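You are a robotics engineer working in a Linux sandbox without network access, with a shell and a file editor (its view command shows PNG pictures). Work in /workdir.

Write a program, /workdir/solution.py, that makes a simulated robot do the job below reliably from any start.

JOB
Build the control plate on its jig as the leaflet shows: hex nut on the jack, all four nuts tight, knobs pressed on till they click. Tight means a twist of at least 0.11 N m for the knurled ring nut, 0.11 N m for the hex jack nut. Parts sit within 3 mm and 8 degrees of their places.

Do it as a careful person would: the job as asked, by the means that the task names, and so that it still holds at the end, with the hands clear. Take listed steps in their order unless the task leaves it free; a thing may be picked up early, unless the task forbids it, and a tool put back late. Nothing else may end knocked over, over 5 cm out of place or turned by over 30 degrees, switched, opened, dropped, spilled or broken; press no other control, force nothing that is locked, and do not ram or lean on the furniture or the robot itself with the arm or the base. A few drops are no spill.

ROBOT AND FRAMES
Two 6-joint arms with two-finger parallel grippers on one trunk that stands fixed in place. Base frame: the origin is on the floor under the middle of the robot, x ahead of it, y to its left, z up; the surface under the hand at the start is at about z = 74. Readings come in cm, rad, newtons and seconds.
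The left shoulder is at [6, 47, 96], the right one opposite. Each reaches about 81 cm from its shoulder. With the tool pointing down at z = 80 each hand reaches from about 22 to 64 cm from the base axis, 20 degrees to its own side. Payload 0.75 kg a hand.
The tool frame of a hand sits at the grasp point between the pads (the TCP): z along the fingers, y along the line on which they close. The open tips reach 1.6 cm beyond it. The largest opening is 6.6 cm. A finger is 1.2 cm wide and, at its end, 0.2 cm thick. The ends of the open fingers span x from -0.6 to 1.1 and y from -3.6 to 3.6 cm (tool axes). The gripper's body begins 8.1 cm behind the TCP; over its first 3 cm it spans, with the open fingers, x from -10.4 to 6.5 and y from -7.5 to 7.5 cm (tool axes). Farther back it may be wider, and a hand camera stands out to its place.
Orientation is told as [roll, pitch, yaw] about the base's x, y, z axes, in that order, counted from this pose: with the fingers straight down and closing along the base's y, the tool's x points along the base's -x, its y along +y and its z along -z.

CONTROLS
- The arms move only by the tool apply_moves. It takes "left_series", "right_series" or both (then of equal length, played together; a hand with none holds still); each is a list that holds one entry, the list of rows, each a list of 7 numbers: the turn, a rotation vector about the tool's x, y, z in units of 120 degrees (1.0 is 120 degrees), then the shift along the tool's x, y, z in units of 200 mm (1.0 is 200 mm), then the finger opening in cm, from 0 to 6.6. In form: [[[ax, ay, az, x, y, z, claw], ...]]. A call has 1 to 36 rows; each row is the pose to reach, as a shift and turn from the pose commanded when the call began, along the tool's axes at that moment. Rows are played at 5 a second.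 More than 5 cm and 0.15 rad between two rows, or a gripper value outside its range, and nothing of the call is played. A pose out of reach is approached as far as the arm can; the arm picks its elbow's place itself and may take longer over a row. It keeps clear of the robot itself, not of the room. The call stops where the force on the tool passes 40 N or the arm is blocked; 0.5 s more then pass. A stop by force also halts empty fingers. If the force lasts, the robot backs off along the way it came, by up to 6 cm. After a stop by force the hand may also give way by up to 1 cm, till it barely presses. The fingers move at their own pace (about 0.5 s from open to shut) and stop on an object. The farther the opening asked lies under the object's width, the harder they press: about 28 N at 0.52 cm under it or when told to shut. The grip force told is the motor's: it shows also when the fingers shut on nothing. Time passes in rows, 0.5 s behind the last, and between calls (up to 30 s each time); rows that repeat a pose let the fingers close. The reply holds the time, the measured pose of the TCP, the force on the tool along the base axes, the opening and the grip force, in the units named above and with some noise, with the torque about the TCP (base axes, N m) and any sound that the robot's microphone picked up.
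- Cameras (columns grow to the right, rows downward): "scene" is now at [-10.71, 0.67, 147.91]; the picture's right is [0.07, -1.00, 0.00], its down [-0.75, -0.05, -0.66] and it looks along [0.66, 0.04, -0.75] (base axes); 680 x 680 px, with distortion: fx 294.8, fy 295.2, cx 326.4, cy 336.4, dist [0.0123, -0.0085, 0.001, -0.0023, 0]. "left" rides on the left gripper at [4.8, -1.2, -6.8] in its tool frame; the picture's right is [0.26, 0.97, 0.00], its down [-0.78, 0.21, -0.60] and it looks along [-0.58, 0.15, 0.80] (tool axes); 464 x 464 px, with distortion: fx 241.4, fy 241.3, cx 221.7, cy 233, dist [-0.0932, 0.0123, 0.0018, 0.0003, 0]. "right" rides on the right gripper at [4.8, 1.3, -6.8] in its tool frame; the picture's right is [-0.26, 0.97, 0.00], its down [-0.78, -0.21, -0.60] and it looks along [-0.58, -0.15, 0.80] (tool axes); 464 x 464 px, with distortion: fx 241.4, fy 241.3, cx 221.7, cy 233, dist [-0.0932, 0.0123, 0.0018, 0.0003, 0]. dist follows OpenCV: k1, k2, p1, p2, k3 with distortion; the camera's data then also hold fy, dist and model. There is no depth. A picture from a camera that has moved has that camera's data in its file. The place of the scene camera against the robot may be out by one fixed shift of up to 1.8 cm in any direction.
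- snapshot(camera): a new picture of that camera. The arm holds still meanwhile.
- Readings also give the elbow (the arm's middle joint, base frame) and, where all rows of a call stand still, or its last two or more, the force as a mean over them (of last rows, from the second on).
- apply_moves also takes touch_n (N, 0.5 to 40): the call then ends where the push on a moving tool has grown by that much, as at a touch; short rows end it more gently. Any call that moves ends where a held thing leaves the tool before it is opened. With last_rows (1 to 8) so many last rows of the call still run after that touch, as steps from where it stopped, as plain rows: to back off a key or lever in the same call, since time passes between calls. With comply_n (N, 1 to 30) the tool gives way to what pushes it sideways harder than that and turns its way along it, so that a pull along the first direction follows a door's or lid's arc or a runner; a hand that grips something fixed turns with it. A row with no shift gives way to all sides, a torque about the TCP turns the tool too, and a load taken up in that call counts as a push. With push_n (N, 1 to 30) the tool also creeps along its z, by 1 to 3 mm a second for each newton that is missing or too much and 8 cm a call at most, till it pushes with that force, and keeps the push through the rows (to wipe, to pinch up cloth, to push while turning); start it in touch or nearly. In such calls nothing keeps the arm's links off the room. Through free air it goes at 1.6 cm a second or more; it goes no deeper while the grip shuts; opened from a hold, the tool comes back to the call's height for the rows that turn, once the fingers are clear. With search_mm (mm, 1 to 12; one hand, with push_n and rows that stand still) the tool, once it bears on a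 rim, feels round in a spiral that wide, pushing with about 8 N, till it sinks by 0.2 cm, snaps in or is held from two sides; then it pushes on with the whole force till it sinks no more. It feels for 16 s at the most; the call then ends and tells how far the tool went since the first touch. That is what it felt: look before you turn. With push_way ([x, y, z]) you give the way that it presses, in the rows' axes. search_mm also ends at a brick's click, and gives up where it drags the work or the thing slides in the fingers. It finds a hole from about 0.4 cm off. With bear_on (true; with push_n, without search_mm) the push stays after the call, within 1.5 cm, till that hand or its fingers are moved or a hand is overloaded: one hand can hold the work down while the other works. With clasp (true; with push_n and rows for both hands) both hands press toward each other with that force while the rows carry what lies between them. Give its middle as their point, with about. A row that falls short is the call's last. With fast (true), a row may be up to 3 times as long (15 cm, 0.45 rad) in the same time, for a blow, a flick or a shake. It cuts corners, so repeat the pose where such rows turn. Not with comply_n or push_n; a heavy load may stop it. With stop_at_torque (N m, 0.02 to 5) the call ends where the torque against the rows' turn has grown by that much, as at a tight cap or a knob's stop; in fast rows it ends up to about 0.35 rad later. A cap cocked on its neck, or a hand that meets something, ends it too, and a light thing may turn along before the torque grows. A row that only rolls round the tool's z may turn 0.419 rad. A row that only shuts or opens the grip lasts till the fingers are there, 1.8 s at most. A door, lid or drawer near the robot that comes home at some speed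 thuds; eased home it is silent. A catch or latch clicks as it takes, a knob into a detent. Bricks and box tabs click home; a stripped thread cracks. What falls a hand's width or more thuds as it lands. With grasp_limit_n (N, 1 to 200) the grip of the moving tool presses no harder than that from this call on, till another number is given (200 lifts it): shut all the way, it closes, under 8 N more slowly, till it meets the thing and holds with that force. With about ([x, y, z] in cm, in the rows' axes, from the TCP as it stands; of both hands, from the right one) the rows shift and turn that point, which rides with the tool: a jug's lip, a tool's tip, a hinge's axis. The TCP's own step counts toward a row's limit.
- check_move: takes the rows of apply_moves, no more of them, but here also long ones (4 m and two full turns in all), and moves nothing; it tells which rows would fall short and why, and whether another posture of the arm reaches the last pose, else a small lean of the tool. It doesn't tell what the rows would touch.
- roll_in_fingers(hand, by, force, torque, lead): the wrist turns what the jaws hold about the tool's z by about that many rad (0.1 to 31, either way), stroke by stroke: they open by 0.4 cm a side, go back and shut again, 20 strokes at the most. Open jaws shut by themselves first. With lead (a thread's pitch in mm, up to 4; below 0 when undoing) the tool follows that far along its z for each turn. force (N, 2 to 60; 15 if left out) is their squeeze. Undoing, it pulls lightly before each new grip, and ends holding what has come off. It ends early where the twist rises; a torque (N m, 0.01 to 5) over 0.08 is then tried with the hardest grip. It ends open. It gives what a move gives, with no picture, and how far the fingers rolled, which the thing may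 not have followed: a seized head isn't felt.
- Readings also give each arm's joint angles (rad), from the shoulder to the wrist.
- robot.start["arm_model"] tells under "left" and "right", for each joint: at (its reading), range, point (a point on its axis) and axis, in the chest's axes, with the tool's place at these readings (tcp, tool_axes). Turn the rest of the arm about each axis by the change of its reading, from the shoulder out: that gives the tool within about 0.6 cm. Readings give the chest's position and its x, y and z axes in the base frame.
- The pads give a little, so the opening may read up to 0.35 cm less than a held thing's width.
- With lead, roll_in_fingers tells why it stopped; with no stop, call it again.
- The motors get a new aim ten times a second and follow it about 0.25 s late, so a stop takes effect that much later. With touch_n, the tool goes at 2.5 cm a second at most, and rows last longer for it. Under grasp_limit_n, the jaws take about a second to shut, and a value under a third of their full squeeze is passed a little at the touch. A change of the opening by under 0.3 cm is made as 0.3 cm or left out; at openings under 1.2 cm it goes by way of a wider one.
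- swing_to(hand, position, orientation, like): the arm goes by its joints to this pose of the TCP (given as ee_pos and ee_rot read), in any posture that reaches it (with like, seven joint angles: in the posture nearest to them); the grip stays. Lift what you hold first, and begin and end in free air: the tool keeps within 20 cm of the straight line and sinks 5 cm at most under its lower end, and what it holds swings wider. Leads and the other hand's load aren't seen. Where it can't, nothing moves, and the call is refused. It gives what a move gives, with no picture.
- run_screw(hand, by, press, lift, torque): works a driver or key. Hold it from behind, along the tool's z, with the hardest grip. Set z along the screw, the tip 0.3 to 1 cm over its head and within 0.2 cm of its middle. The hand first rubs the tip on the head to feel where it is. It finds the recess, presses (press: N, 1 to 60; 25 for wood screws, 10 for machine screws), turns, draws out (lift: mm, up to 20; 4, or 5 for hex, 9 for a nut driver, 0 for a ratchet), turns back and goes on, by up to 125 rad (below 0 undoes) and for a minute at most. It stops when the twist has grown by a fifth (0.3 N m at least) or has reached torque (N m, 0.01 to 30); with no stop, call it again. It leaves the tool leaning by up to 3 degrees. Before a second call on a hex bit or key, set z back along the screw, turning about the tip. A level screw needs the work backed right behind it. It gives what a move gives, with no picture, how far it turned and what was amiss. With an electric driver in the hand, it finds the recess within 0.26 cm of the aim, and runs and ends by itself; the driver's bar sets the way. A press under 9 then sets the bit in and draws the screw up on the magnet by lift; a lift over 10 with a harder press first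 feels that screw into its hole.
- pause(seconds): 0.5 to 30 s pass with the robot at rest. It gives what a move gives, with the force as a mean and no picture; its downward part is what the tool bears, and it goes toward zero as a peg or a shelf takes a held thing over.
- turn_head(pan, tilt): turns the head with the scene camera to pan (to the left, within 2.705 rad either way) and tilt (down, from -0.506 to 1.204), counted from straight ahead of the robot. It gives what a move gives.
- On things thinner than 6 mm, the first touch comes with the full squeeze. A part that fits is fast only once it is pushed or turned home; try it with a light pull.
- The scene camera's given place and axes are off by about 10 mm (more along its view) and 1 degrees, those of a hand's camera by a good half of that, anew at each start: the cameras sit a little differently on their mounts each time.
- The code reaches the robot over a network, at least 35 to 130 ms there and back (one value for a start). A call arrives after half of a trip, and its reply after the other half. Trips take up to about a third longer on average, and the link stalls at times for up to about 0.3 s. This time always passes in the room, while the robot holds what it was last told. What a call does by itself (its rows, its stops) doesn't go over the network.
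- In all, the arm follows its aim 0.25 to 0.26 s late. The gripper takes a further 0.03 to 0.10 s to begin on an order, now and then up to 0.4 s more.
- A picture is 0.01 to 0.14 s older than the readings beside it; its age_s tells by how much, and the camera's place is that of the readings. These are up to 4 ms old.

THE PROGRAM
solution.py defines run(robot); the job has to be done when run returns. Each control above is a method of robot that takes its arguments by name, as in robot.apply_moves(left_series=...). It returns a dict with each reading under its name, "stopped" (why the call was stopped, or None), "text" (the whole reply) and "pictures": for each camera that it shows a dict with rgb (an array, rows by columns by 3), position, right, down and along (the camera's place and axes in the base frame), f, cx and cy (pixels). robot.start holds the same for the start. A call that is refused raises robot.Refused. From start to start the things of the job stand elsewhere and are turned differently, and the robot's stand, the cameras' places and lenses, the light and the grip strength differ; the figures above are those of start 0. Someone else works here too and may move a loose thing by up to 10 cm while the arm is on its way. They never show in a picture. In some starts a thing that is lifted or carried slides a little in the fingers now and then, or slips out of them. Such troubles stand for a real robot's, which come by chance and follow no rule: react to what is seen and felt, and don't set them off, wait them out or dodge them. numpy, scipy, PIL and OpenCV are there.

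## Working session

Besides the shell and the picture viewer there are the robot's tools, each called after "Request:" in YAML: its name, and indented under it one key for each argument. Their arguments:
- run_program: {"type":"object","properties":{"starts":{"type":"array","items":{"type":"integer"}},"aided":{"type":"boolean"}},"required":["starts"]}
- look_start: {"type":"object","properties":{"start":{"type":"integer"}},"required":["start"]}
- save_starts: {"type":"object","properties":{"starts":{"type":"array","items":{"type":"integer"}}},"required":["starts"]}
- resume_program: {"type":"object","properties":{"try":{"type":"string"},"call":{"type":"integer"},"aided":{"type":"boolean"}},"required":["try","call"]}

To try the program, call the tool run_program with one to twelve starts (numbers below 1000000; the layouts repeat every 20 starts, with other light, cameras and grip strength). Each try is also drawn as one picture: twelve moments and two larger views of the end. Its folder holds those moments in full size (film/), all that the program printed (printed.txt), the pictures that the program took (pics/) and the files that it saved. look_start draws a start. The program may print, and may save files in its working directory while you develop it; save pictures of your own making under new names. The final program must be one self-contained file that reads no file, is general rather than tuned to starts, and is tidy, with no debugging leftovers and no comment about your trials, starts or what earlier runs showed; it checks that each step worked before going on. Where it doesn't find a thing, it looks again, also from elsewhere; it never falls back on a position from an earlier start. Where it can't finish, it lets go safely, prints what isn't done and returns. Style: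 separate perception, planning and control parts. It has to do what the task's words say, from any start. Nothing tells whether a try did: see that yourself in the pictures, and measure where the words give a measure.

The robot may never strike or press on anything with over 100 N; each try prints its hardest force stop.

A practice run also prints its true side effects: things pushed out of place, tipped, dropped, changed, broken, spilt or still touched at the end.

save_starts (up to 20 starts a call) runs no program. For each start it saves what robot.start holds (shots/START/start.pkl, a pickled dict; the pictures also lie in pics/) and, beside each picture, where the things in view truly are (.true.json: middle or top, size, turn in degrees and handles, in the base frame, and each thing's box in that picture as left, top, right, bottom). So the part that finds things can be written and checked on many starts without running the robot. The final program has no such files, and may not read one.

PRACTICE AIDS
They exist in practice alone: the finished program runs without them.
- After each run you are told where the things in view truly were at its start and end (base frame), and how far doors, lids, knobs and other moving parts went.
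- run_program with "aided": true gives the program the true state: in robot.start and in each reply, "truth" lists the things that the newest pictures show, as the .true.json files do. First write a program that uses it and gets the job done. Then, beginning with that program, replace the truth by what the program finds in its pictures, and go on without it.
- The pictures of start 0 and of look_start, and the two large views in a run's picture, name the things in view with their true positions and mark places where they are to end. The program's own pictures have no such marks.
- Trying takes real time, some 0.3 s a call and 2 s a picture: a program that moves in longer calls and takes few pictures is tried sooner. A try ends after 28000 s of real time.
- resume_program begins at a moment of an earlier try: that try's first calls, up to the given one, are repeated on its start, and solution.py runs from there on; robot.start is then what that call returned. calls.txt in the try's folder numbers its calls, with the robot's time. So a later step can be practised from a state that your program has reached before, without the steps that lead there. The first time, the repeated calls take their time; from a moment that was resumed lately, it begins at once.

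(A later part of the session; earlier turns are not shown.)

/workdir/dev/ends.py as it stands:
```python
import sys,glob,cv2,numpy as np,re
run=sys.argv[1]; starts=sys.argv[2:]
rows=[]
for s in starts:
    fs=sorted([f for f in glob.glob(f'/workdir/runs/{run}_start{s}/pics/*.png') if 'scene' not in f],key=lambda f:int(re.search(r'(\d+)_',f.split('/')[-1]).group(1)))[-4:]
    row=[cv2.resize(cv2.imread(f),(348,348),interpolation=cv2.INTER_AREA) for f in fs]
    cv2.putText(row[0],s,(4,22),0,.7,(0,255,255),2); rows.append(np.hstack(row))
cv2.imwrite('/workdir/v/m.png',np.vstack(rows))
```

Request:
run_program:
  starts: [230,231,232,233,234,235,236,237,238,239,240,241]

```text
start 230: the program ran to its end; ended at 1506 s after 1151 calls; force stops 0; side effects: none; picture: runs/054_start230/film.png
truly, at the start (base frame, cm): control pot middle [32.8, -8.3, 75.6], turned 84.0 degrees; control pot middle [41.7, 28.1, 75.6], turned 20.0 degrees; control pot middle [31.3, 16.9, 75.6], turned -82.0 degrees; jack socket middle [37.6, 9.4, 75.5], turned -31.0 degrees; bare control plate middle [57.0, 10.0, 75.8], turned -90.0 degrees; brass washer middle [42.4, -5.9, 75.7], turned 91.0 degrees; brass washer middle [46.8, -5.9, 75.7], turned 90.0 degrees; brass washer middle [51.2, -5.9, 75.7], turned 90.0 degrees; brass washer middle [55.9, -7.4, 74.6], turned 92.0 degrees; knurled ring nut middle [42.4, -11.5, 75.8], turned 90.0 degrees; knurled ring nut middle [46.8, -11.5, 75.8], turned 90.0 degrees; knurled ring nut middle [51.2, -11.5, 75.8], turned 90.0 degrees; hex jack nut middle [55.6, -11.5, 75.8], turned 90.0 degrees; cream dome knob middle [51.0, 18.0, 74.9], turned -151.0 degrees; cream dome knob middle [51.0, 25.5, 74.9], turned -108.0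 degrees; cream dome knob middle [54.3, 29.6, 74.9], turned -92.0 degrees
truly, at the end (base frame, cm): control pot middle [44.3, 7.9, 77.4], turned -92.0 degrees; control pot middle [44.3, 12.1, 77.4], turned -92.0 degrees; control pot middle [44.3, 16.3, 77.4], turned -92.0 degrees; jack socket middle [45.0, 3.7, 76.3], turned -90.0 degrees; bare control plate middle [45.0, 10.0, 77.1], turned -90.0 degrees; brass washer middle [45.0, 16.3, 77.3], turned 98.0 degrees; brass washer middle [45.0, 3.7, 77.3], turned -30.0 degrees; knurled ring nut middle [45.0, 16.3, 77.6], turned 74.0 degrees; hex jack nut middle [45.0, 3.7, 77.6], turned -72.0 degrees; cream dome knob middle [45.0, 12.1, 78.9], turned -161.0 degrees; cream dome knob middle [45.0, 7.9, 78.9], turned -106.0 degrees; cream dome knob middle [45.0, 16.3, 78.9], turned -89.0 degrees; red pickup middle [33.5, 47.5, 75.0], turned -87.0 degrees; blue lead middle [38.5, -39.0, 74.2]; yellow lead middle [38.5, -27.5, 74.2]; blue pickup middle [41.5, 47.5, 75.0], turned -94.0 degrees
DONE 1151 calls []

start 231: the program ran to its end; ended at 1499 s after 1090 calls; force stops 0; side effects: none; picture: runs/054_start231/film.png
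truly, at the start (base frame, cm): control pot middle [31.0, 9.4, 75.6], turned 172.0 degrees; control pot middle [32.2, -7.0, 75.6], turned -114.0 degrees; control pot middle [26.3, -8.2, 75.6], turned -40.0 degrees; jack socket middle [55.7, -23.7, 75.5], turned -148.0 degrees; bare control plate middle [52.0, -10.0, 75.8], turned -90.0 degrees; brass washer middle [37.4, -25.9, 75.7], turned 90.0 degrees; brass washer middle [41.8, -25.9, 75.7], turned 90.0 degrees; brass washer middle [46.2, -25.9, 75.7], turned 90.0 degrees; brass washer middle [50.2, -27.3, 74.6], turned 81.0 degrees; knurled ring nut middle [37.4, -31.5, 75.8], turned 90.0 degrees; knurled ring nut middle [41.8, -31.5, 75.8], turned 90.0 degrees; knurled ring nut middle [46.2, -31.5, 75.8], turned 90.0 degrees; hex jack nut middle [50.6, -31.5, 75.8], turned 90.0 degrees; cream dome knob middle [49.9, 12.4, 74.9], turned -112.0 degrees; cream dome knob middle [25.2, 11.2, 74.9], turned 136.0 degrees; cream dome knob middle [28.0, 15.8, 74.9], turned -97.0 degrees
truly, at the end (base frame, cm): control pot middle [39.4, -12.1, 77.4], turned -92.0 degrees; control pot middle [39.4, -7.9, 77.4], turned -91.0 degrees; control pot middle [39.4, -3.7, 77.4], turned -91.0 degrees; jack socket middle [40.0, -16.3, 76.3], turned -91.0 degrees; bare control plate middle [40.1, -10.0, 77.1], turned -90.0 degrees; brass washer middle [40.0, -3.6, 77.3], turned 84.0 degrees; brass washer middle [40.0, -7.9, 77.3], turned 78.0 degrees; brass washer middle [40.0, -12.1, 77.3], turned 88.0 degrees; brass washer middle [40.0, -16.3, 77.3], turned 81.0 degrees; knurled ring nut middle [40.0, -12.1, 77.6], turned 71.0 degrees; knurled ring nut middle [40.0, -7.9, 77.6], turned 76.0 degrees; knurled ring nut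 middle [40.0, -3.7, 77.6], turned 74.0 degrees; hex jack nut middle [40.0, -16.3, 77.6], turned -90.0 degrees; cream dome knob middle [40.0, -3.7, 78.9], turned -128.0 degrees; cream dome knob middle [40.0, -7.9, 78.9], turned 136.0 degrees; cream dome knob middle [40.0, -12.1, 78.9], turned -89.0 degrees
DONE 1090 calls []

start 232: the program ran to its end; ended at 1548 s after 1162 calls; force stops 0; side effects: none; picture: runs/054_start232/film.png
truly, at the start (base frame, cm): control pot middle [30.5, -1.4, 75.6], turned 99.0 degrees; control pot middle [25.1, -7.3, 75.6], turned -85.0 degrees; control pot middle [51.4, 21.9, 75.6], turned -19.0 degrees; jack socket middle [40.4, 19.0, 75.5], turned -23.0 degrees; bare control plate middle [52.0, 0.0, 75.8], turned -90.0 degrees; brass washer middle [37.4, -15.9, 75.7], turned 90.0 degrees; brass washer middle [41.8, -15.9, 75.7], turned 90.0 degrees; brass washer middle [46.1, -17.6, 74.6], turned 91.0 degrees; brass washer middle [50.7, -18.2, 74.6], turned 89.0 degrees; knurled ring nut middle [37.4, -21.5, 75.8], turned 90.0 degrees; knurled ring nut middle [41.8, -21.5, 75.8], turned 90.0 degrees; knurled ring nut middle [46.2, -21.5, 75.8], turned 90.0 degrees; hex jack nut middle [50.6, -21.5, 75.8], turned 90.0 degrees; cream dome knob middle [30.8, 23.7, 74.9], turned -116.0 degrees; cream dome knob middle [44.6, 23.3, 74.9], turned -19.0 degrees; cream dome knob middle [29.2, 6.2, 74.9], turned 116.0 degrees
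truly, at the end (base frame, cm): control pot middle [39.3, 2.1, 77.4], turned -91.0 degrees; control pot middle [39.4, -2.1, 77.4], turned -91.0 degrees; control pot middle [39.4, 6.3, 77.4], turned -92.0 degrees; jack socket middle [40.0, -6.3, 76.3], turned -90.0 degrees; bare control plate middle [40.0, 0.0, 77.1], turned -90.0 degrees; brass washer middle [40.0, 2.1, 77.3], turned 69.0 degrees; brass washer middle [40.0, 6.2, 77.3], turned -154.0 degrees; brass washer middle [40.0, -2.1, 77.3], turned 82.0 degrees; brass washer middle [40.0, -6.2, 77.3], turned 90.0 degrees; knurled ring nut middle [40.0, -2.1, 77.6], turned 68.0 degrees; hex jack nut middle [40.0, -6.3, 77.6], turned -80.0 degrees; cream dome knob middle [40.0, 2.1, 78.9], turned -121.0 degrees; cream dome knob middle [40.0, 6.3, 78.9], turned -16.0 degrees; cream dome knob middle [40.0, -2.1, 78.9], turned 118.0 degrees; red pickup middle [28.5, 37.5, 75.0], turned -87.0 degrees; blue pickup middle [36.5, 37.5, 75.0], turned -94.0 degrees
DONE 1162 calls []

start 233: the program ran to its end; ended at 1427 s after 1080 calls; force stops 0; side effects: none; picture: runs/054_start233/film.png
truly, at the start (base frame, cm): control pot middle [28.1, -5.9, 75.6], turned -86.0 degrees; control pot middle [45.5, 36.0, 75.6], turned 156.0 degrees; control pot middle [34.0, 21.1, 75.6], turned 9.0 degrees; jack socket middle [27.1, 5.6, 75.5], turned 153.0 degrees; bare control plate middle [52.0, 5.0, 75.8], turned -90.0 degrees; brass washer middle [36.9, -12.4, 74.6], turned 102.0 degrees; brass washer middle [42.1, -12.6, 74.6], turned 95.0 degrees; brass washer middle [46.2, -10.9, 75.7], turned 90.0 degrees; brass washer middle [50.6, -10.9, 75.7], turned 90.0 degrees; knurled ring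 nut middle [37.4, -16.5, 75.8], turned 90.0 degrees; knurled ring nut middle [41.8, -16.5, 75.8], turned 90.0 degrees; knurled ring nut middle [46.2, -16.5, 75.8], turned 90.0 degrees; hex jack nut middle [50.6, -16.5, 75.8], turned 90.0 degrees; cream dome knob middle [46.0, 4.9, 74.9], turned 9.0 degrees; cream dome knob middle [26.6, 20.3, 74.9], turned -54.0 degrees; cream dome knob middle [32.8, 7.9, 74.9], turned 123.0 degrees
truly, at the end (base frame, cm): control pot middle [39.3, 7.1, 77.4], turned -92.0 degrees; control pot middle [39.3, 2.9, 77.4], turned -92.0 degrees; control pot middle [39.4, 11.3, 77.4], turned -93.0 degrees; jack socket middle [40.0, -1.3, 76.3], turned 89.0 degrees; bare control plate middle [40.0, 5.0, 77.1], turned -90.0 degrees; brass washer middle [40.0, 2.8, 77.3], turned 70.0 degrees; brass washer middle [40.0, -1.3, 77.3], turned 159.0 degrees; brass washer middle [40.0, 11.3, 77.3], turned 100.0 degrees; brass washer middle [40.0, 7.1, 77.3], turned 93.0 degrees; knurled ring nut middle [40.0, 11.3, 77.6], turned 67.0 degrees; hex jack nut middle [40.0, -1.3, 77.6], turned -77.0 degrees; cream dome knob middle [40.0, 2.9, 78.9], turned 6.0 degrees; cream dome knob middle [40.0, 7.1, 78.9], turned -50.0 degrees; cream dome knob middle [40.0, 11.3, 78.9], turned 120.0 degrees; red pickup middle [28.5, 42.5, 75.0], turned -87.0 degrees; blue pickup middle [36.5, 42.5, 75.0], turned -94.0 degrees
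truly, parts that move: white box inner wall turns from 90 (shut) to 0 (open) degrees: 0 at the start, 0 to 0 on the way, 0 at the end
DONE 1080 calls []

start 234: the program ran to its end; ended at 1416 s after 1002 calls; force stops 0; side effects: none; picture: runs/054_start234/film.png
truly, at the start (base frame, cm): control pot middle [32.0, -5.5, 75.6], turned -46.0 degrees; control pot middle [56.5, 30.3, 75.6], turned -57.0 degrees; control pot middle [29.7, 6.2, 75.6], turned -56.0 degrees; jack socket middle [43.9, 21.9, 75.5], turned -105.0 degrees; bare control plate middle [52.0, 0.0, 75.8], turned -90.0 degrees; brass washer middle [37.4, -15.9, 75.7], turned 90.0 degrees; brass washer middle [41.7, -17.8, 74.6], turned 88.0 degrees; brass washer middle [46.2, -17.8, 74.6], turned 83.0 degrees; brass washer middle [50.9, -17.4, 74.6], turned 87.0 degrees; knurled ring nut middle [37.4, -21.5, 75.8], turned 90.0 degrees; knurled ring nut middle [41.8, -21.5, 75.8], turned 90.0 degrees; knurled ring nut middle [46.2, -21.5, 75.8], turned 90.0 degrees; hex jack nut middle [50.6, -21.5, 75.8], turned 90.0 degrees; cream dome knob middle [57.0, 15.5, 74.9], turned 176.0 degrees; cream dome knob middle [35.3, 16.9, 74.9], turned -46.0 degrees; cream dome knob middle [42.7, 27.4, 74.9], turned -59.0 degrees
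truly, at the end (base frame, cm): control pot middle [39.3, -2.1, 77.4], turned -91.0 degrees; control pot middle [39.3, 2.1, 77.4], turned -92.0 degrees; control pot middle [39.4, 6.3, 77.4], turned -92.0 degrees; jack socket middle [40.0, -6.3, 76.3], turned -92.0 degrees; bare control plate middle [40.0, 0.0, 77.1], turned -90.0 degrees; brass washer middle [40.0, 6.2, 77.3], turned 72.0 degrees; brass washer middle [40.0, -2.1, 77.3], turned 82.0 degrees; brass washer middle [40.0, -6.2, 77.3], turned 78.0 degrees; knurled ring nut middle [40.0, 6.3, 77.6], turned 78.0 degrees; knurled ring nut middle [40.0, -2.1, 77.6], turned 74.0 degrees; hex jack nut middle [40.0, -6.3, 77.6], turned -81.0 degrees; cream dome knob middle [40.0, -2.1, 78.9], turned 151.0 degrees; cream dome knob middle [40.0, 6.3, 78.9], turned -46.0 degrees; cream dome knob middle [40.0, 2.1, 78.9], turned -58.0 degrees; red pickup middle [28.5, 37.5, 75.0], turned -87.0 degrees; yellow lead middle [33.5, -37.5, 74.2]
DONE 1002 calls []

start 235: the program ran to its end; ended at 1483 s after 1068 calls; force stops 0; side effects: none; picture: runs/054_start235/film.png
truly, at the start (base frame, cm): control pot middle [32.2, 4.2, 75.6], turned -60.0 degrees; control pot middle [28.6, -13.4, 75.6], turned -144.0 degrees; control pot middle [34.3, -6.5, 75.6], turned 109.0 degrees; jack socket middle [34.2, 20.1, 75.5], turned 22.0 degrees; bare control plate middle [52.0, -10.0, 75.8], turned -90.0 degrees; brass washer middle [37.4, -25.9, 75.7], turned 90.0 degrees; brass washer middle [41.8, -25.9, 75.7], turned 90.0 degrees; brass washer middle [46.2, -25.9, 75.7], turned 90.0 degrees; brass washer middle [50.6, -25.9, 75.7], turned 90.0 degrees; knurled ring nut middle [37.4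, -31.5, 75.8], turned 90.0 degrees; knurled ring nut middle [41.8, -31.5, 75.8], turned 90.0 degrees; knurled ring nut middle [46.2, -31.5, 75.8], turned 90.0 degrees; hex jack nut middle [50.6, -31.5, 75.8], turned 90.0 degrees; cream dome knob middle [31.4, -0.3, 74.9], turned -91.0 degrees; cream dome knob middle [39.6, 9.7, 74.9], turned -68.0 degrees; cream dome knob middle [25.0, 5.8, 74.9], turned -26.0 degrees
truly, at the end (base frame, cm): control pot middle [39.4, -3.7, 77.4], turned -92.0 degrees; jack socket middle [40.0, -16.3, 76.3], turned -91.0 degrees; bare control plate middle [40.0, -10.1, 77.1], turned -90.0 degrees; hex jack nut middle [40.0, -16.3, 77.6], turned -90.0 degrees; cream dome knob middle [40.0, -3.7, 78.9], turned -89.0 degrees; cream dome knob middle [40.0, -12.1, 78.9], turned -45.0 degrees; cream dome knob middle [40.0, -7.9, 78.9], turned -32.0 degrees; red pickup middle [28.5, 27.5, 75.0], turned -87.0 degrees; white box left front ear middle [28.9, 44.6, 74.1], turned to -0.0 degrees (shut 90.0, open 0.0); blue pickup middle [36.5, 27.5, 75.0], turned -94.0 degrees; yellow lead middle [33.5, -47.5, 74.2]; white box inner wall middle [40.0, 39.3, 74.1], turned to 0.0 degrees (shut 90.0, open 0.0); white box wall top middle [40.0, 42.0, 74.1], turned to -0.0 degrees (shut 90.0, open 0.0); white box front wall middle [40.0, 44.8, 74.1], turned to -0.0 degrees (shut 90.0, open 0.0); yellow plug middle [44.4, -45.1, 74.5], turned -90.0 degrees; pick tin middle [45.0, 28.5, 74.9], turned -90.0 degrees
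truly, parts that move: white box left front ear turns from 90 (shut) to 0 (open) degrees: -0 at the start, -0 to -0 on the way, -0 at the end; white box inner wall turns from 90 (shut) to 0 (open) degrees: 0 at the start, 0 to 0 on the way, 0 at the end; white box wall top turns from 90 (shut) to 0 (open) degrees: -0 at the start, -0 to -0 on the way, -0 at the end; white box front wall turns from 90 (shut) to 0 (open) degrees: -0 at the start, -0 to -0 on the way, -0 at the end
DONE 1068 calls []

start 236: the program ran to its end; ended at 1541 s after 1127 calls; force stops 0; side effects: none; picture: runs/054_start236/film.png
truly, at the start (base frame, cm): control pot middle [26.1, 22.3, 75.6], turned -94.0 degrees; control pot middle [43.9, 34.8, 75.6], turned -139.0 degrees; control pot middle [45.1, 8.6, 75.6], turned -148.0 degrees; jack socket middle [56.7, 13.8, 75.5], turned -21.0 degrees; bare control plate middle [52.0, 10.0, 75.8], turned -90.0 degrees; brass washer middle [37.2, -7.4, 74.6], turned 94.0 degrees; brass washer middle [41.3, -7.4, 74.6], turned 92.0 degrees; brass washer middle [46.9, -7.4, 74.6], turned 96.0 degrees; brass washer middle [50.8, -7.4, 74.6], turned 80.0 degrees; knurled ring nut middle [37.4, -11.5, 75.8], turned 90.0 degrees; knurled ring nut middle [41.8, -11.5, 75.8], turned 90.0 degrees; knurled ring nut middle [46.2, -11.5, 75.8], turned 90.0 degrees; hex jack nut middle [50.6, -11.5, 75.8], turned 90.0 degrees; cream dome knob middle [34.8, 37.2, 74.9], turned -14.0 degrees; cream dome knob middle [33.8, 24.5, 74.9], turned 76.0 degrees; cream dome knob middle [41.3, 25.5, 74.9], turned 44.0 degrees
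truly, at the end (base frame, cm): control pot middle [39.3, 16.3, 77.4], turned -92.0 degrees; control pot middle [39.3, 12.1, 77.4], turned -92.0 degrees; control pot middle [39.3, 7.9, 77.4], turned -92.0 degrees; jack socket middle [40.0, 3.7, 76.3], turned -92.0 degrees; bare control plate middle [39.9, 10.0, 77.1], turned -90.0 degrees; brass washer middle [39.9, 16.4, 77.3], turned 70.0 degrees; brass washer middle [39.9, 12.1, 77.3], turned 88.0 degrees; brass washer middle [40.0, 3.7, 77.3], turned 54.0 degrees; knurled ring nut middle [40.0, 16.3, 77.6], turned 68.0 degrees; hex jack nut middle [40.0, 3.7, 77.6], turned -71.0 degrees; cream dome knob middle [40.0, 16.3, 78.9], turned -15.0 degrees; cream dome knob middle [40.0, 12.1, 78.9], turned 74.0 degrees; cream dome knob middle [40.0, 7.9, 78.9], turned 45.0 degrees; blue lead middle [33.5, -39.0, 74.2]; red pickup middle [28.5, 47.5, 75.0], turned -87.0 degrees; yellow lead middle [33.5, -27.5, 74.2]
Going on after a mishap: the fingers missed the washer.
Going on after a mishap: the arm was stopped.
Going on after a mishap: the fingers missed the washer.
Going on after a mishap: the arm was stopped.
DONE 1127 calls []

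start 237: the program ran to its end; ended at 1524 s after 1136 calls; force stops 0; side effects: none; picture: runs/054_start237/film.png
truly, at the start (base frame, cm): control pot middle [33.7, 2.0, 75.6], turned -141.0 degrees; control pot middle [41.4, 21.6, 75.6], turned -124.0 degrees; control pot middle [31.1, 14.1, 75.6], turned -123.0 degrees; jack socket middle [36.5, 26.1, 75.5], turned -166.0 degrees; bare control plate middle [57.0, 5.0, 75.8], turned -90.0 degrees; brass washer middle [42.4, -10.9, 75.7], turned 90.0 degrees; brass washer middle [46.8, -10.9, 75.7], turned 90.0 degrees; brass washer middle [51.4, -12.6, 74.6], turned 88.0 degrees; knurled ring nut middle [42.4, -16.5, 75.8], turned 90.0 degrees; knurled ring nut middle [46.8, -16.5, 75.8], turned 90.0 degrees; knurled ring nut middle [51.2, -16.5, 75.8], turned 90.0 degrees; hex jack nut middle [55.6, -16.5, 75.8], turned 90.0 degrees; cream dome knob middle [34.0, 20.2, 74.9], turned -149.0 degrees; cream dome knob middle [43.4, 26.4, 74.9], turned 97.0 degrees; cream dome knob middle [53.3, 29.5, 74.9], turned -11.0 degrees; red pickup middle [33.5, 42.5, 75.0], turned -87.0 degrees
truly, at the end (base frame, cm): control pot middle [44.3, 7.1, 77.4], turned -92.0 degrees; control pot middle [44.4, 2.9, 77.4], turned -92.0 degrees; control pot middle [44.3, 11.3, 77.4], turned -92.0 degrees; jack socket middle [45.0, -1.3, 76.3], turned 89.0 degrees; bare control plate middle [45.0, 5.0, 77.1], turned -90.0 degrees; brass washer middle [45.0, 11.3, 77.3], turned 52.0 degrees; brass washer middle [45.0, 2.9, 77.3], turned 55.0 degrees; brass washer middle [45.0, -1.2, 77.3], turned 24.0 degrees; brass washer middle [45.0, 7.1, 77.3], turned -179.0 degrees; knurled ring nut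 middle [45.0, 11.3, 77.6], turned 71.0 degrees; hex jack nut middle [45.0, -1.3, 77.6], turned -92.0 degrees; cream dome knob middle [45.0, 2.9, 78.9], turned -153.0 degrees; cream dome knob middle [45.0, 11.3, 78.9], turned 102.0 degrees; cream dome knob middle [45.0, 7.1, 78.9], turned -20.0 degrees; red pickup middle [33.5, 42.5, 75.0], turned -87.0 degrees; yellow lead middle [38.5, -32.5, 74.2]
DONE 1136 calls []

start 238: the program ran to its end; ended at 1682 s after 1193 calls; force stops 0; side effects: none; picture: runs/054_start238/film.png
truly, at the start (base frame, cm): control pot middle [30.8, -2.8, 75.6], turned -137.0 degrees; control pot middle [40.4, 17.2, 75.6], turned 124.0 degrees; control pot middle [38.4, -14.0, 75.6], turned -174.0 degrees; jack socket middle [51.0, 7.5, 75.5], turned -96.0 degrees; bare control plate middle [57.0, -5.0, 75.8], turned -90.0 degrees; brass washer middle [43.2, -22.3, 74.6], turned 100.0 degrees; brass washer middle [46.8, -20.9, 75.7], turned 90.0 degrees; brass washer middle [51.1, -21.0, 75.7], turned 91.0 degrees; brass washer middle [56.1, -22.3, 74.6], turned 88.0 degrees; knurled ring nut middle [42.4, -26.5, 75.8], turned 90.0 degrees; knurled ring nut middle [46.8, -26.5, 75.8], turned 90.0 degrees; knurled ring nut middle [51.2, -26.5, 75.8], turned 90.0 degrees; hex jack nut middle [55.6, -26.5, 75.8], turned 90.0 degrees; cream dome knob middle [53.7, 14.3, 74.9], turned -83.0 degrees; cream dome knob middle [44.7, 11.5, 74.9], turned 137.0 degrees; cream dome knob middle [34.6, 15.3, 74.9], turned -42.0 degrees
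truly, at the end (base frame, cm): control pot middle [44.3, 1.3, 77.4], turned -93.0 degrees; control pot middle [44.3, -2.9, 77.4], turned -92.0 degrees; bare control plate middle [45.0, -5.0, 77.1], turned -90.0 degrees; brass washer middle [45.0, -7.2, 77.3], turned 115.0 degrees; brass washer middle [45.0, 1.3, 77.3], turned 40.0 degrees; brass washer middle [45.0, -2.9, 77.3], turned 161.0 degrees; knurled ring nut middle [45.0, 1.3, 77.6], turned 94.0 degrees; knurled ring nut middle [45.0, -7.1, 77.6], turned 83.0 degrees; knurled ring nut middle [45.0, -2.9, 77.6], turned 73.0 degrees; hex jack nut middle [45.0, -11.3, 77.6], turned -92.0 degrees; cream dome knob middle [45.0, -2.9, 78.9], turned -111.0 degrees; cream dome knob middle [45.0, -7.1, 78.9], turned 135.0 degrees; cream dome knob middle [45.0, 1.3, 78.9], turned -46.0 degrees; red pickup middle [33.5, 32.5, 75.0], turned -87.0 degrees; yellow lead middle [38.5, -42.5, 74.2]; blue pickup middle [41.5, 32.5, 75.0], turned -94.0 degrees
Going on after a mishap: the arm was stopped.
DONE 1193 calls []

start 239: the program ran to its end; ended at 1549 s after 1132 calls; force stops 0; side effects: none; picture: runs/054_start239/film.png
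truly, at the start (base frame, cm): control pot middle [51.9, 21.1, 75.6], turned 178.0 degrees; control pot middle [30.3, -2.8, 75.6], turned -129.0 degrees; control pot middle [38.1, 18.7, 75.6], turned 25.0 degrees; jack socket middle [43.5, 13.3, 75.5], turned 163.0 degrees; bare control plate middle [57.0, -5.0, 75.8], turned -90.0 degrees; brass washer middle [42.6, -22.6, 74.6], turned 75.0 degrees; brass washer middle [46.8, -20.9, 75.7], turned 90.0 degrees; brass washer middle [51.2, -20.9, 75.7], turned 90.0 degrees; brass washer middle [55.3, -22.6, 74.6], turned 103.0 degrees; knurled ring nut middle [42.4, -26.5, 75.8], turned 90.0 degrees; knurled ring nut middle [46.8, -26.5, 75.8], turned 90.0 degrees; knurled ring nut middle [51.2, -26.5, 75.8], turned 90.0 degrees; hex jack nut middle [55.6, -26.5, 75.8], turned 90.0 degrees; cream dome knob middle [50.0, 12.8, 74.9], turned 111.0 degrees; cream dome knob middle [28.9, 7.8, 74.9], turned -40.0 degrees; cream dome knob middle [52.3, -9.9, 74.9], turned -17.0 degrees
truly, at the end (base frame, cm): control pot middle [44.3, 1.3, 77.4], turned -92.0 degrees; control pot middle [44.3, -2.9, 77.4], turned -91.0 degrees; bare control plate middle [45.0, -5.0, 77.1], turned -90.0 degrees; brass washer middle [45.0, -7.1, 77.3], turned 72.0 degrees; brass washer middle [45.0, 1.2, 77.3], turned 55.0 degrees; brass washer middle [44.9, -2.9, 77.3], turned 4.0 degrees; knurled ring nut middle [45.0, 1.3, 77.6], turned 83.0 degrees; knurled ring nut middle [45.0, -7.1, 77.6], turned 81.0 degrees; knurled ring nut middle [45.0, -2.9, 77.6], turned 91.0 degrees; hex jack nut middle [45.0, -11.3, 77.6], turned -85.0 degrees; cream dome knob middle [45.0, -7.1, 78.9], turned 105.0 degrees; cream dome knob middle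 [45.0, 1.3, 78.9], turned -26.0 degrees; cream dome knob middle [45.0, -2.9, 78.9], turned -15.0 degrees; red pickup middle [33.5, 32.5, 75.0], turned -87.0 degrees; yellow lead middle [38.5, -42.5, 74.2]; blue pickup middle [41.5, 32.5, 75.0], turned -94.0 degrees
truly, parts that move: white box left front ear turns from 90 (shut) to 0 (open) degrees: -0 at the start, -0 to -0 on the way, -0 at the end; white box inner wall turns from 90 (shut) to 0 (open) degrees: 0 at the start, 0 to 0 on the way, 0 at the end
DONE 1132 calls []

start 240: the program ran to its end; ended at 1442 s after 1051 calls; force stops 0; side effects: none; picture: runs/054_start240/film.png
truly, at the start (base frame, cm): control pot middle [29.2, 15.0, 75.6], turned -15.0 degrees; control pot middle [29.8, -6.3, 75.6], turned 106.0 degrees; control pot middle [49.1, 36.2, 75.6], turned 136.0 degrees; jack socket middle [51.9, 22.1, 75.5], turned 4.0 degrees; bare control plate middle [52.0, 10.0, 75.8], turned -90.0 degrees; brass washer middle [37.3, -6.0, 75.7], turned 95.0 degrees; brass washer middle [41.8, -5.9, 75.7], turned 90.0 degrees; brass washer middle [47.1, -7.5, 74.6], turned 99.0 degrees; brass washer middle [50.6, -5.9, 75.7], turned 90.0 degrees; knurled ring nut middle [37.4, -11.5, 75.8], turned 90.0 degrees; knurled ring nut middle [41.8, -11.5, 75.8], turned 90.0 degrees; knurled ring nut middle [46.2, -11.5, 75.8], turned 90.0 degrees; hex jack nut middle [50.6, -11.5, 75.8], turned 90.0 degrees; cream dome knob middle [27.9, 20.5, 74.9], turned 30.0 degrees; cream dome knob middle [34.7, 24.0, 74.9], turned 161.0 degrees; cream dome knob middle [30.3, 5.9, 74.9], turned 87.0 degrees
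truly, at the end (base frame, cm): control pot middle [39.3, 16.3, 77.4], turned -91.0 degrees; control pot middle [39.3, 7.9, 77.4], turned -91.0 degrees; control pot middle [39.3, 12.1, 77.4], turned -91.0 degrees; jack socket middle [40.0, 3.7, 76.3], turned -91.0 degrees; bare control plate middle [40.0, 9.9, 77.1], turned -90.0 degrees; brass washer middle [40.0, 16.3, 77.3], turned 102.0 degrees; brass washer middle [39.9, 12.1, 77.3], turned 89.0 degrees; brass washer middle [40.1, 3.7, 77.3], turned 22.0 degrees; knurled ring nut middle [40.0, 16.3, 77.6], turned 64.0 degrees; hex jack nut middle [40.0, 3.7, 77.6], turned -84.0 degrees; cream dome knob middle [40.0, 12.1, 78.9], turned 32.0 degrees; cream dome knob middle [40.0, 16.3, 78.9], turned 167.0 degrees; cream dome knob middle [40.0, 7.9, 78.9], turned 90.0 degrees; red pickup middle [28.5, 47.5, 75.0], turned -87.0 degrees; blue lead middle [33.5, -39.0, 74.2]; yellow lead middle [33.5, -27.5, 74.2]
Going on after a mishap: the fingers missed the jack.
DONE 1051 calls []

start 241: the program ran to its end; ended at 1556 s after 1158 calls; force stops 0; side effects: none; picture: runs/054_start241/film.png
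truly, at the start (base frame, cm): control pot middle [36.6, -0.8, 75.6], turned -94.0 degrees; control pot middle [34.7, -15.1, 75.6], turned 178.0 degrees; control pot middle [55.3, 8.6, 75.6], turned 27.0 degrees; jack socket middle [34.1, 14.3, 75.5], turned 154.0 degrees; bare control plate middle [57.0, -5.0, 75.8], turned -90.0 degrees; brass washer middle [43.1, -22.5, 74.6], turned 85.0 degrees; brass washer middle [46.8, -20.9, 75.7], turned 90.0 degrees; brass washer middle [51.2, -20.9, 75.7], turned 90.0 degrees; brass washer middle [56.0, -22.7, 74.6], turned 86.0 degrees; knurled ring nut middle [42.4, -26.5, 75.8], turned 90.0 degrees; knurled ring nut middle [46.8, -26.5, 75.8], turned 90.0 degrees; knurled ring nut middle [51.2, -26.5, 75.8], turned 90.0 degrees; hex jack nut middle [55.6, -26.5, 75.8], turned 90.0 degrees; cream dome knob middle [34.2, 21.0, 74.9], turned -122.0 degrees; cream dome knob middle [62.2, -13.6, 74.9], turned -113.0 degrees; cream dome knob middle [49.6, 12.9, 74.9], turned 116.0 degrees
truly, at the end (base frame, cm): control pot middle [44.3, 1.3, 77.4], turned -92.0 degrees; control pot middle [44.4, -2.9, 77.4], turned -92.0 degrees; bare control plate middle [45.0, -5.0, 77.1], turned -89.0 degrees; brass washer middle [45.0, -7.1, 77.3], turned 87.0 degrees; brass washer middle [45.0, 1.3, 77.3], turned -62.0 degrees; brass washer middle [45.0, -2.9, 77.3], turned 161.0 degrees; knurled ring nut middle [45.0, 1.3, 77.6], turned 90.0 degrees; knurled ring nut middle [45.0, -7.1, 77.6], turned -21.0 degrees; knurled ring nut middle [45.0, -2.9, 77.6], turned 79.0 degrees; hex jack nut middle [45.0, -11.3, 77.6], turned -89.0 degrees; cream dome knob middle [45.0, 1.3, 78.9], turned -119.0 degrees; cream dome knob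 middle [45.0, -7.1, 78.9], turned -141.0 degrees; cream dome knob middle [45.0, -2.9, 78.9], turned 111.0 degrees; red pickup middle [33.5, 32.5, 75.0], turned -87.0 degrees; yellow lead middle [38.5, -42.5, 74.2]; blue pickup middle [41.5, 32.5, 75.0], turned -94.0 degrees
truly, parts that move: white box left front ear turns from 90 (shut) to 0 (open) degrees: -0 at the start, -0 to -0 on the way, -0 at the end; white box inner wall turns from 90 (shut) to 0 (open) degrees: 0 at the start, 0 to 0 on the way, 0 at the end; white box wall top turns from 90 (shut) to 0 (open) degrees: -0 at the start, -0 to -0 on the way, -0 at the end
DONE 1158 calls []
```

```bash
cd /workdir && cp final.py solution.py; for s in 238 239 241; do echo == $s; grep "TASK fasten ring\|sight ring nut\|stroke \[0.13\|stroke \[\] \|TASK fasten hex" runs/054_start$s/log.txt | cut -c1-170; done
```

```text
== 238
[458] sight ring nut -2.100 seated 0.928 1.648 0.728 [ 0.016 -2.081  3.743] 5.705 -0.139
[458] TASK fasten ring nut -2.100 t 659.300 cpu 60 real 676
[566] stroke [0.13] 0 0.700 0.147 True [ 0.14 -0.14 -0.14] [ 0.147 -2.042  3.578] [-3.4 -4.2 -0.8] 1.570 -0.000
[568] stroke [] 0 0.250 0.227 False [ 0.04 -0.11  0.14] [ 0.252 -2.092  3.57 ] [-7.4 -7.9  7.5] 1.570 -0.025
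[575] stroke [0.13] 0 0.700 0.074 True [ 0.18 -0.14 -0.19] [ 0.218 -2.056  3.629] [-4.3 -4.4 -0.5] 1.550 -0.000
[577] stroke [] 0 0.250 0.218 False [ 0.04 -0.08  0.22] [ 0.195 -2.086  3.58 ] [-9.3 -9.4  9.2] 1.550 -0.033
[607] TASK fasten hex nut -6.300 t 866.200 cpu 64 real 1047
[689] stroke [0.13] 0 0.700 0.060 True [ 0.07 -0.22 -0.03] [ 0.179 -6.315  3.571] [-2.6 -2.6  0.5] 1.430 -0.001
[691] stroke [] 0 0.120 0.084 False [-0.24  0.06  0.39] [ 0.185 -6.327  3.541] [-3.5 -4.4  9.7] 1.450 -0.037
[698] stroke [0.13] 0 0.700 0.054 True [ 0.12 -0.17 -0.03] [ 0.2   -6.297  3.635] [-2.8 -1.6  0. ] 1.430 -0.001
[700] stroke [] 0 0.120 0.079 False [-0.04  0.06  0.39] [ 0.198 -6.332  3.615] [-4.3 -4.8  9.5] 1.450 -0.042
[734] sight ring nut 2.100 seated 0.970 1.673 0.701 [0.004 2.094 3.784] 0.180 -0.353
[734] TASK fasten ring nut 2.100 t 1042.200 cpu 68 real 1440
[845] stroke [0.13] 0 0.700 0.606 True [ 0.17 -0.14 -0.14] [0.132 2.028 3.611] [-8.3 -7.9 -0.4] 1.550 -0.000
[847] stroke [] 0 0.250 0.221 False [ 0.14 -0.11  0.22] [0.114 1.999 3.586] [ -8.9 -13.    7.6] 1.550 -0.029
[853] stroke [0.13] 0 0.700 0.248 True [ 0.12 -0.18 -0.14] [0.079 2.073 3.506] [-6.7 -7.2 -0.9] 1.550 -0.000
[855] stroke [] 0 0.250 0.221 False [-0.01 -0.21  0.24] [0.174 2.051 3.493] [-5.3 -4.5 10.1] 1.570 -0.028
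[889] sight ring nut 6.300 seated 0.973 1.582 0.664 [-0.012  6.298  3.814] 0.572 -0.098
[889] TASK fasten ring nut 6.300 t 1260.000 cpu 71 real 2030
[991] stroke [0.13] 0 0.700 0.225 True [ 0.21  0.08 -0.2 ] [-0.047  6.091  3.604] [ 10.4 -12.4   5.4] 1.550 -0.001
[993] stroke [] 0 0.250 0.219 False [0.17 0.26 0.24] [-0.041  6.027  3.574] [-0.1 -0.8 11.8] 1.550 -0.033
[1005] stroke [0.13] 0 0.700 0.515 True [ 0.24  0.13 -0.12] [-0.069  5.916  3.585] [  9.9 -11.7   5.7] 1.570 -0.001
[1007] stroke [] 0 0.250 0.226 False [0.1  0.18 0.11] [-0.19   5.871  3.536] [-7.5  7.6 10.2] 1.570 -0.026
== 239
[387] sight ring nut 2.100 seated 0.952 1.747 0.758 [0.015 2.079 3.835] 0.689 10.332
[387] TASK fasten ring nut 2.100 t 535.500 cpu 41 real 598
[490] stroke [0.13] 0 0.700 0.090 True [ 0.13 -0.13 -0.19] [0.108 2.09  3.513] [-6.2 -6.4  0.2] 1.580 -0.001
[492] stroke [] 0 0.250 0.224 False [-0.14  0.06  0.09] [0.191 2.101 3.461] [-4.  -4.5  8.6] 1.560 -0.028
[501] stroke [0.13] 0 0.700 0.418 True [ 0.14 -0.12 -0.15] [0.233 2.026 3.461] [-7.9 -7.1  0.8] 1.560 -0.001
[503] stroke [] 0 0.250 0.225 False [ 0.04 -0.05  0.19] [0.355 1.988 3.439] [ -9.8 -11.7   9.8] 1.560 -0.028
[536] sight ring nut -2.100 seated 0.952 1.683 0.783 [-0.011 -2.122  3.868] 1.198 0.046
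[536] TASK fasten ring nut -2.100 t 742.400 cpu 45 real 1060
[633] stroke [0.13] 0 0.700 0.148 True [ 0.13 -0.12 -0.09] [ 0.176 -2.106  3.489] [-4.1 -3.8 -1.2] 1.540 -0.000
[635] stroke [] 0 0.250 0.228 False [ 0.1  -0.2   0.16] [ 0.233 -2.164  3.408] [-8.9 -9.9  8.7] 1.580 -0.024
[642] stroke [0.13] 0 0.700 0.178 True [ 0.15 -0.14 -0.1 ] [ 0.147 -2.137  3.567] [-5.9 -5.2 -1.1] 1.560 -0.000
[644] stroke [] 0 0.250 0.234 False [0.05 0.02 0.14] [ 0.125 -2.175  3.488] [-6.5 -7.2  7.2] 1.560 -0.018
[674] TASK fasten hex nut -6.300 t 929.800 cpu 49 real 1481
[753] stroke [0.13] 0 0.700 0.056 True [ 0.11 -0.1   0.01] [ 0.21  -6.269  3.485] [-2.4 -2.3 -1.1] 1.410 -0.001
[755] stroke [] 0 0.120 0.099 False [ 0.15 -0.23  0.42] [ 0.283 -6.308  3.466] [-7.3 -5.6  7.4] 1.430 -0.026
[762] stroke [0.13] 0 0.700 0.030 True [ 0.08 -0.08  0.04] [ 0.201 -6.286  3.651] [-2.4 -1.9 -0.2] 1.430 -0.001
[764] stroke [] 0 0.120 0.100 False [0.01 0.13 0.33] [ 0.285 -6.334  3.631] [-3.  -4.8  8.2] 1.450 -0.025
[799] sight ring nut 6.300 seated 0.978 1.706 0.804 [0.006 6.289 3.878] 0.505 0.073
[799] TASK fasten ring nut 6.300 t 1101.700 cpu 52 real 1898
[916] stroke [0.13] 0 0.700 0.074 True [ 0.06  0.13 -0.17] [0.074 6.015 3.643] [ 8.1 -9.3  3.6] 1.560 0.000
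[918] stroke [] 0 0.250 0.230 False [0.07 0.21 0.09] [0.001 5.996 3.6  ] [-0.5 -0.9  8.4] 1.560 -0.023
[934] stroke [0.13] 0 0.700 0.461 True [ 0.17  0.12 -0.14] [-0.068  5.947  3.599] [ 5.9 -7.5  2.8] 1.560 0.000
[936] stroke [] 0 0.250 0.222 False [-0.22 -0.07  0.23] [-0.127  5.958  3.545] [-4.5  4.2  6.8] 1.560 -0.031
== 241
[430] sight ring nut -2.100 seated 0.902 1.652 0.756 [ 0.013 -2.056  3.77 ] 0.137 -0.049
[432] TASK fasten ring nut -2.100 t 585.000 cpu 42 real 618
[528] stroke [0.13] 0 0.700 0.229 True [-0.17  0.22 -0.11] [ 0.135 -2.119  3.521] [5.5 4.9 1.8] 1.550 -0.001
[530] stroke [] 0 0.250 0.226 False [ 0.07 -0.13  0.15] [ 0.171 -2.16   3.472] [-9.1 -9.7  8.5] 1.590 -0.027
[538] stroke [0.13] 0 0.700 0.250 True [-0.2   0.22 -0.13] [ 0.248 -2.123  3.478] [4.4 4.3 1.6] 1.550 -0.001
[540] stroke [] 0 0.250 0.221 False [-0.22  0.14  0.22] [ 0.263 -2.198  3.469] [ 4.8  3.9 11.2] 1.550 -0.033
[571] TASK fasten hex nut -6.300 t 772.000 cpu 46 real 1171
[657] stroke [0.13] 0 0.700 0.060 True [ 0.1  -0.23 -0.1 ] [ 0.103 -6.304  3.638] [-5.  -3.5  0.4] 1.410 0.001
[659] stroke [] 0 0.120 0.084 False [-0.11  0.07  0.4 ] [ 0.093 -6.324  3.618] [-1.3 -0.8  8.2] 1.440 -0.038
[666] stroke [0.13] 0 0.700 0.046 True [-0.16  0.19 -0.03] [ 0.286 -6.304  3.596] [5.6 4.5 2. ] 1.410 0.001
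[668] stroke [] 0 0.120 0.086 False [-0.06  0.12  0.36] [ 0.308 -6.353  3.588] [-0.5 -1.5  9.3] 1.440 -0.036
[697] sight ring nut 2.100 seated 0.938 1.715 0.691 [0.02  2.081 3.795] 1.321 -0.025
[697] TASK fasten ring nut 2.100 t 940.500 cpu 50 real 1550
[820] stroke [0.13] 0 0.700 0.674 False [-0.1   0.06  0.12] [0.312 1.989 3.53 ] [-0.9 -0.9  8.5] 1.550 -0.027
[830] stroke [0.13] 0 0.700 0.189 True [-0.17  0.22 -0.16] [0.26  2.123 3.528] [7.6 8.4 3.1] 1.550 0.000
[832] stroke [] 0 0.250 0.212 False [-0.21  0.01  0.23] [0.335 2.036 3.535] [-4.9 -6.   9.5] 1.590 -0.041
[842] stroke [0.13] 0 0.700 0.249 True [-0.13  0.12 -0.15] [0.331 2.106 3.505] [7.1 7.3 3.4] 1.550 0.000
[844] stroke [] 0 0.250 0.218 False [-0.28  0.05  0.24] [0.441 2.004 3.542] [ 0.1 -2.1  9.6] 1.590 -0.035
[878] sight ring nut 6.300 seated 0.958 1.630 0.670 [-0.005  6.33   3.811] 0.490 0.110
[878] TASK fasten ring nut 6.300 t 1185.300 cpu 53 real 2199
[976] stroke [0.13] 0 0.700 0.049 True [ 0.07  0.14 -0.11] [-0.032  6.268  3.613] [ 5.  -4.8  2.8] 1.550 0.002
[978] stroke [] 0 0.250 0.225 False [-0.23  0.01  0.11] [-0.014  6.232  3.557] [-11.2  11.7   6.1] 1.550 -0.025
[997] stroke [0.13] 0 0.700 0.313 True [-0.06  0.05 -0.08] [-0.064  5.954  3.534] [ 1.4 -1.5  0.8] 1.550 0.002
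[999] stroke [] 0 0.250 0.235 False [0.13 0.25 0.2 ] [-0.135  5.954  3.451] [  9.8 -11.5  10.7] 1.550 -0.015
```

```bash
cd /workdir && python3 dev/ends.py 054 235 238 239 241
```

```text
(no output)
```

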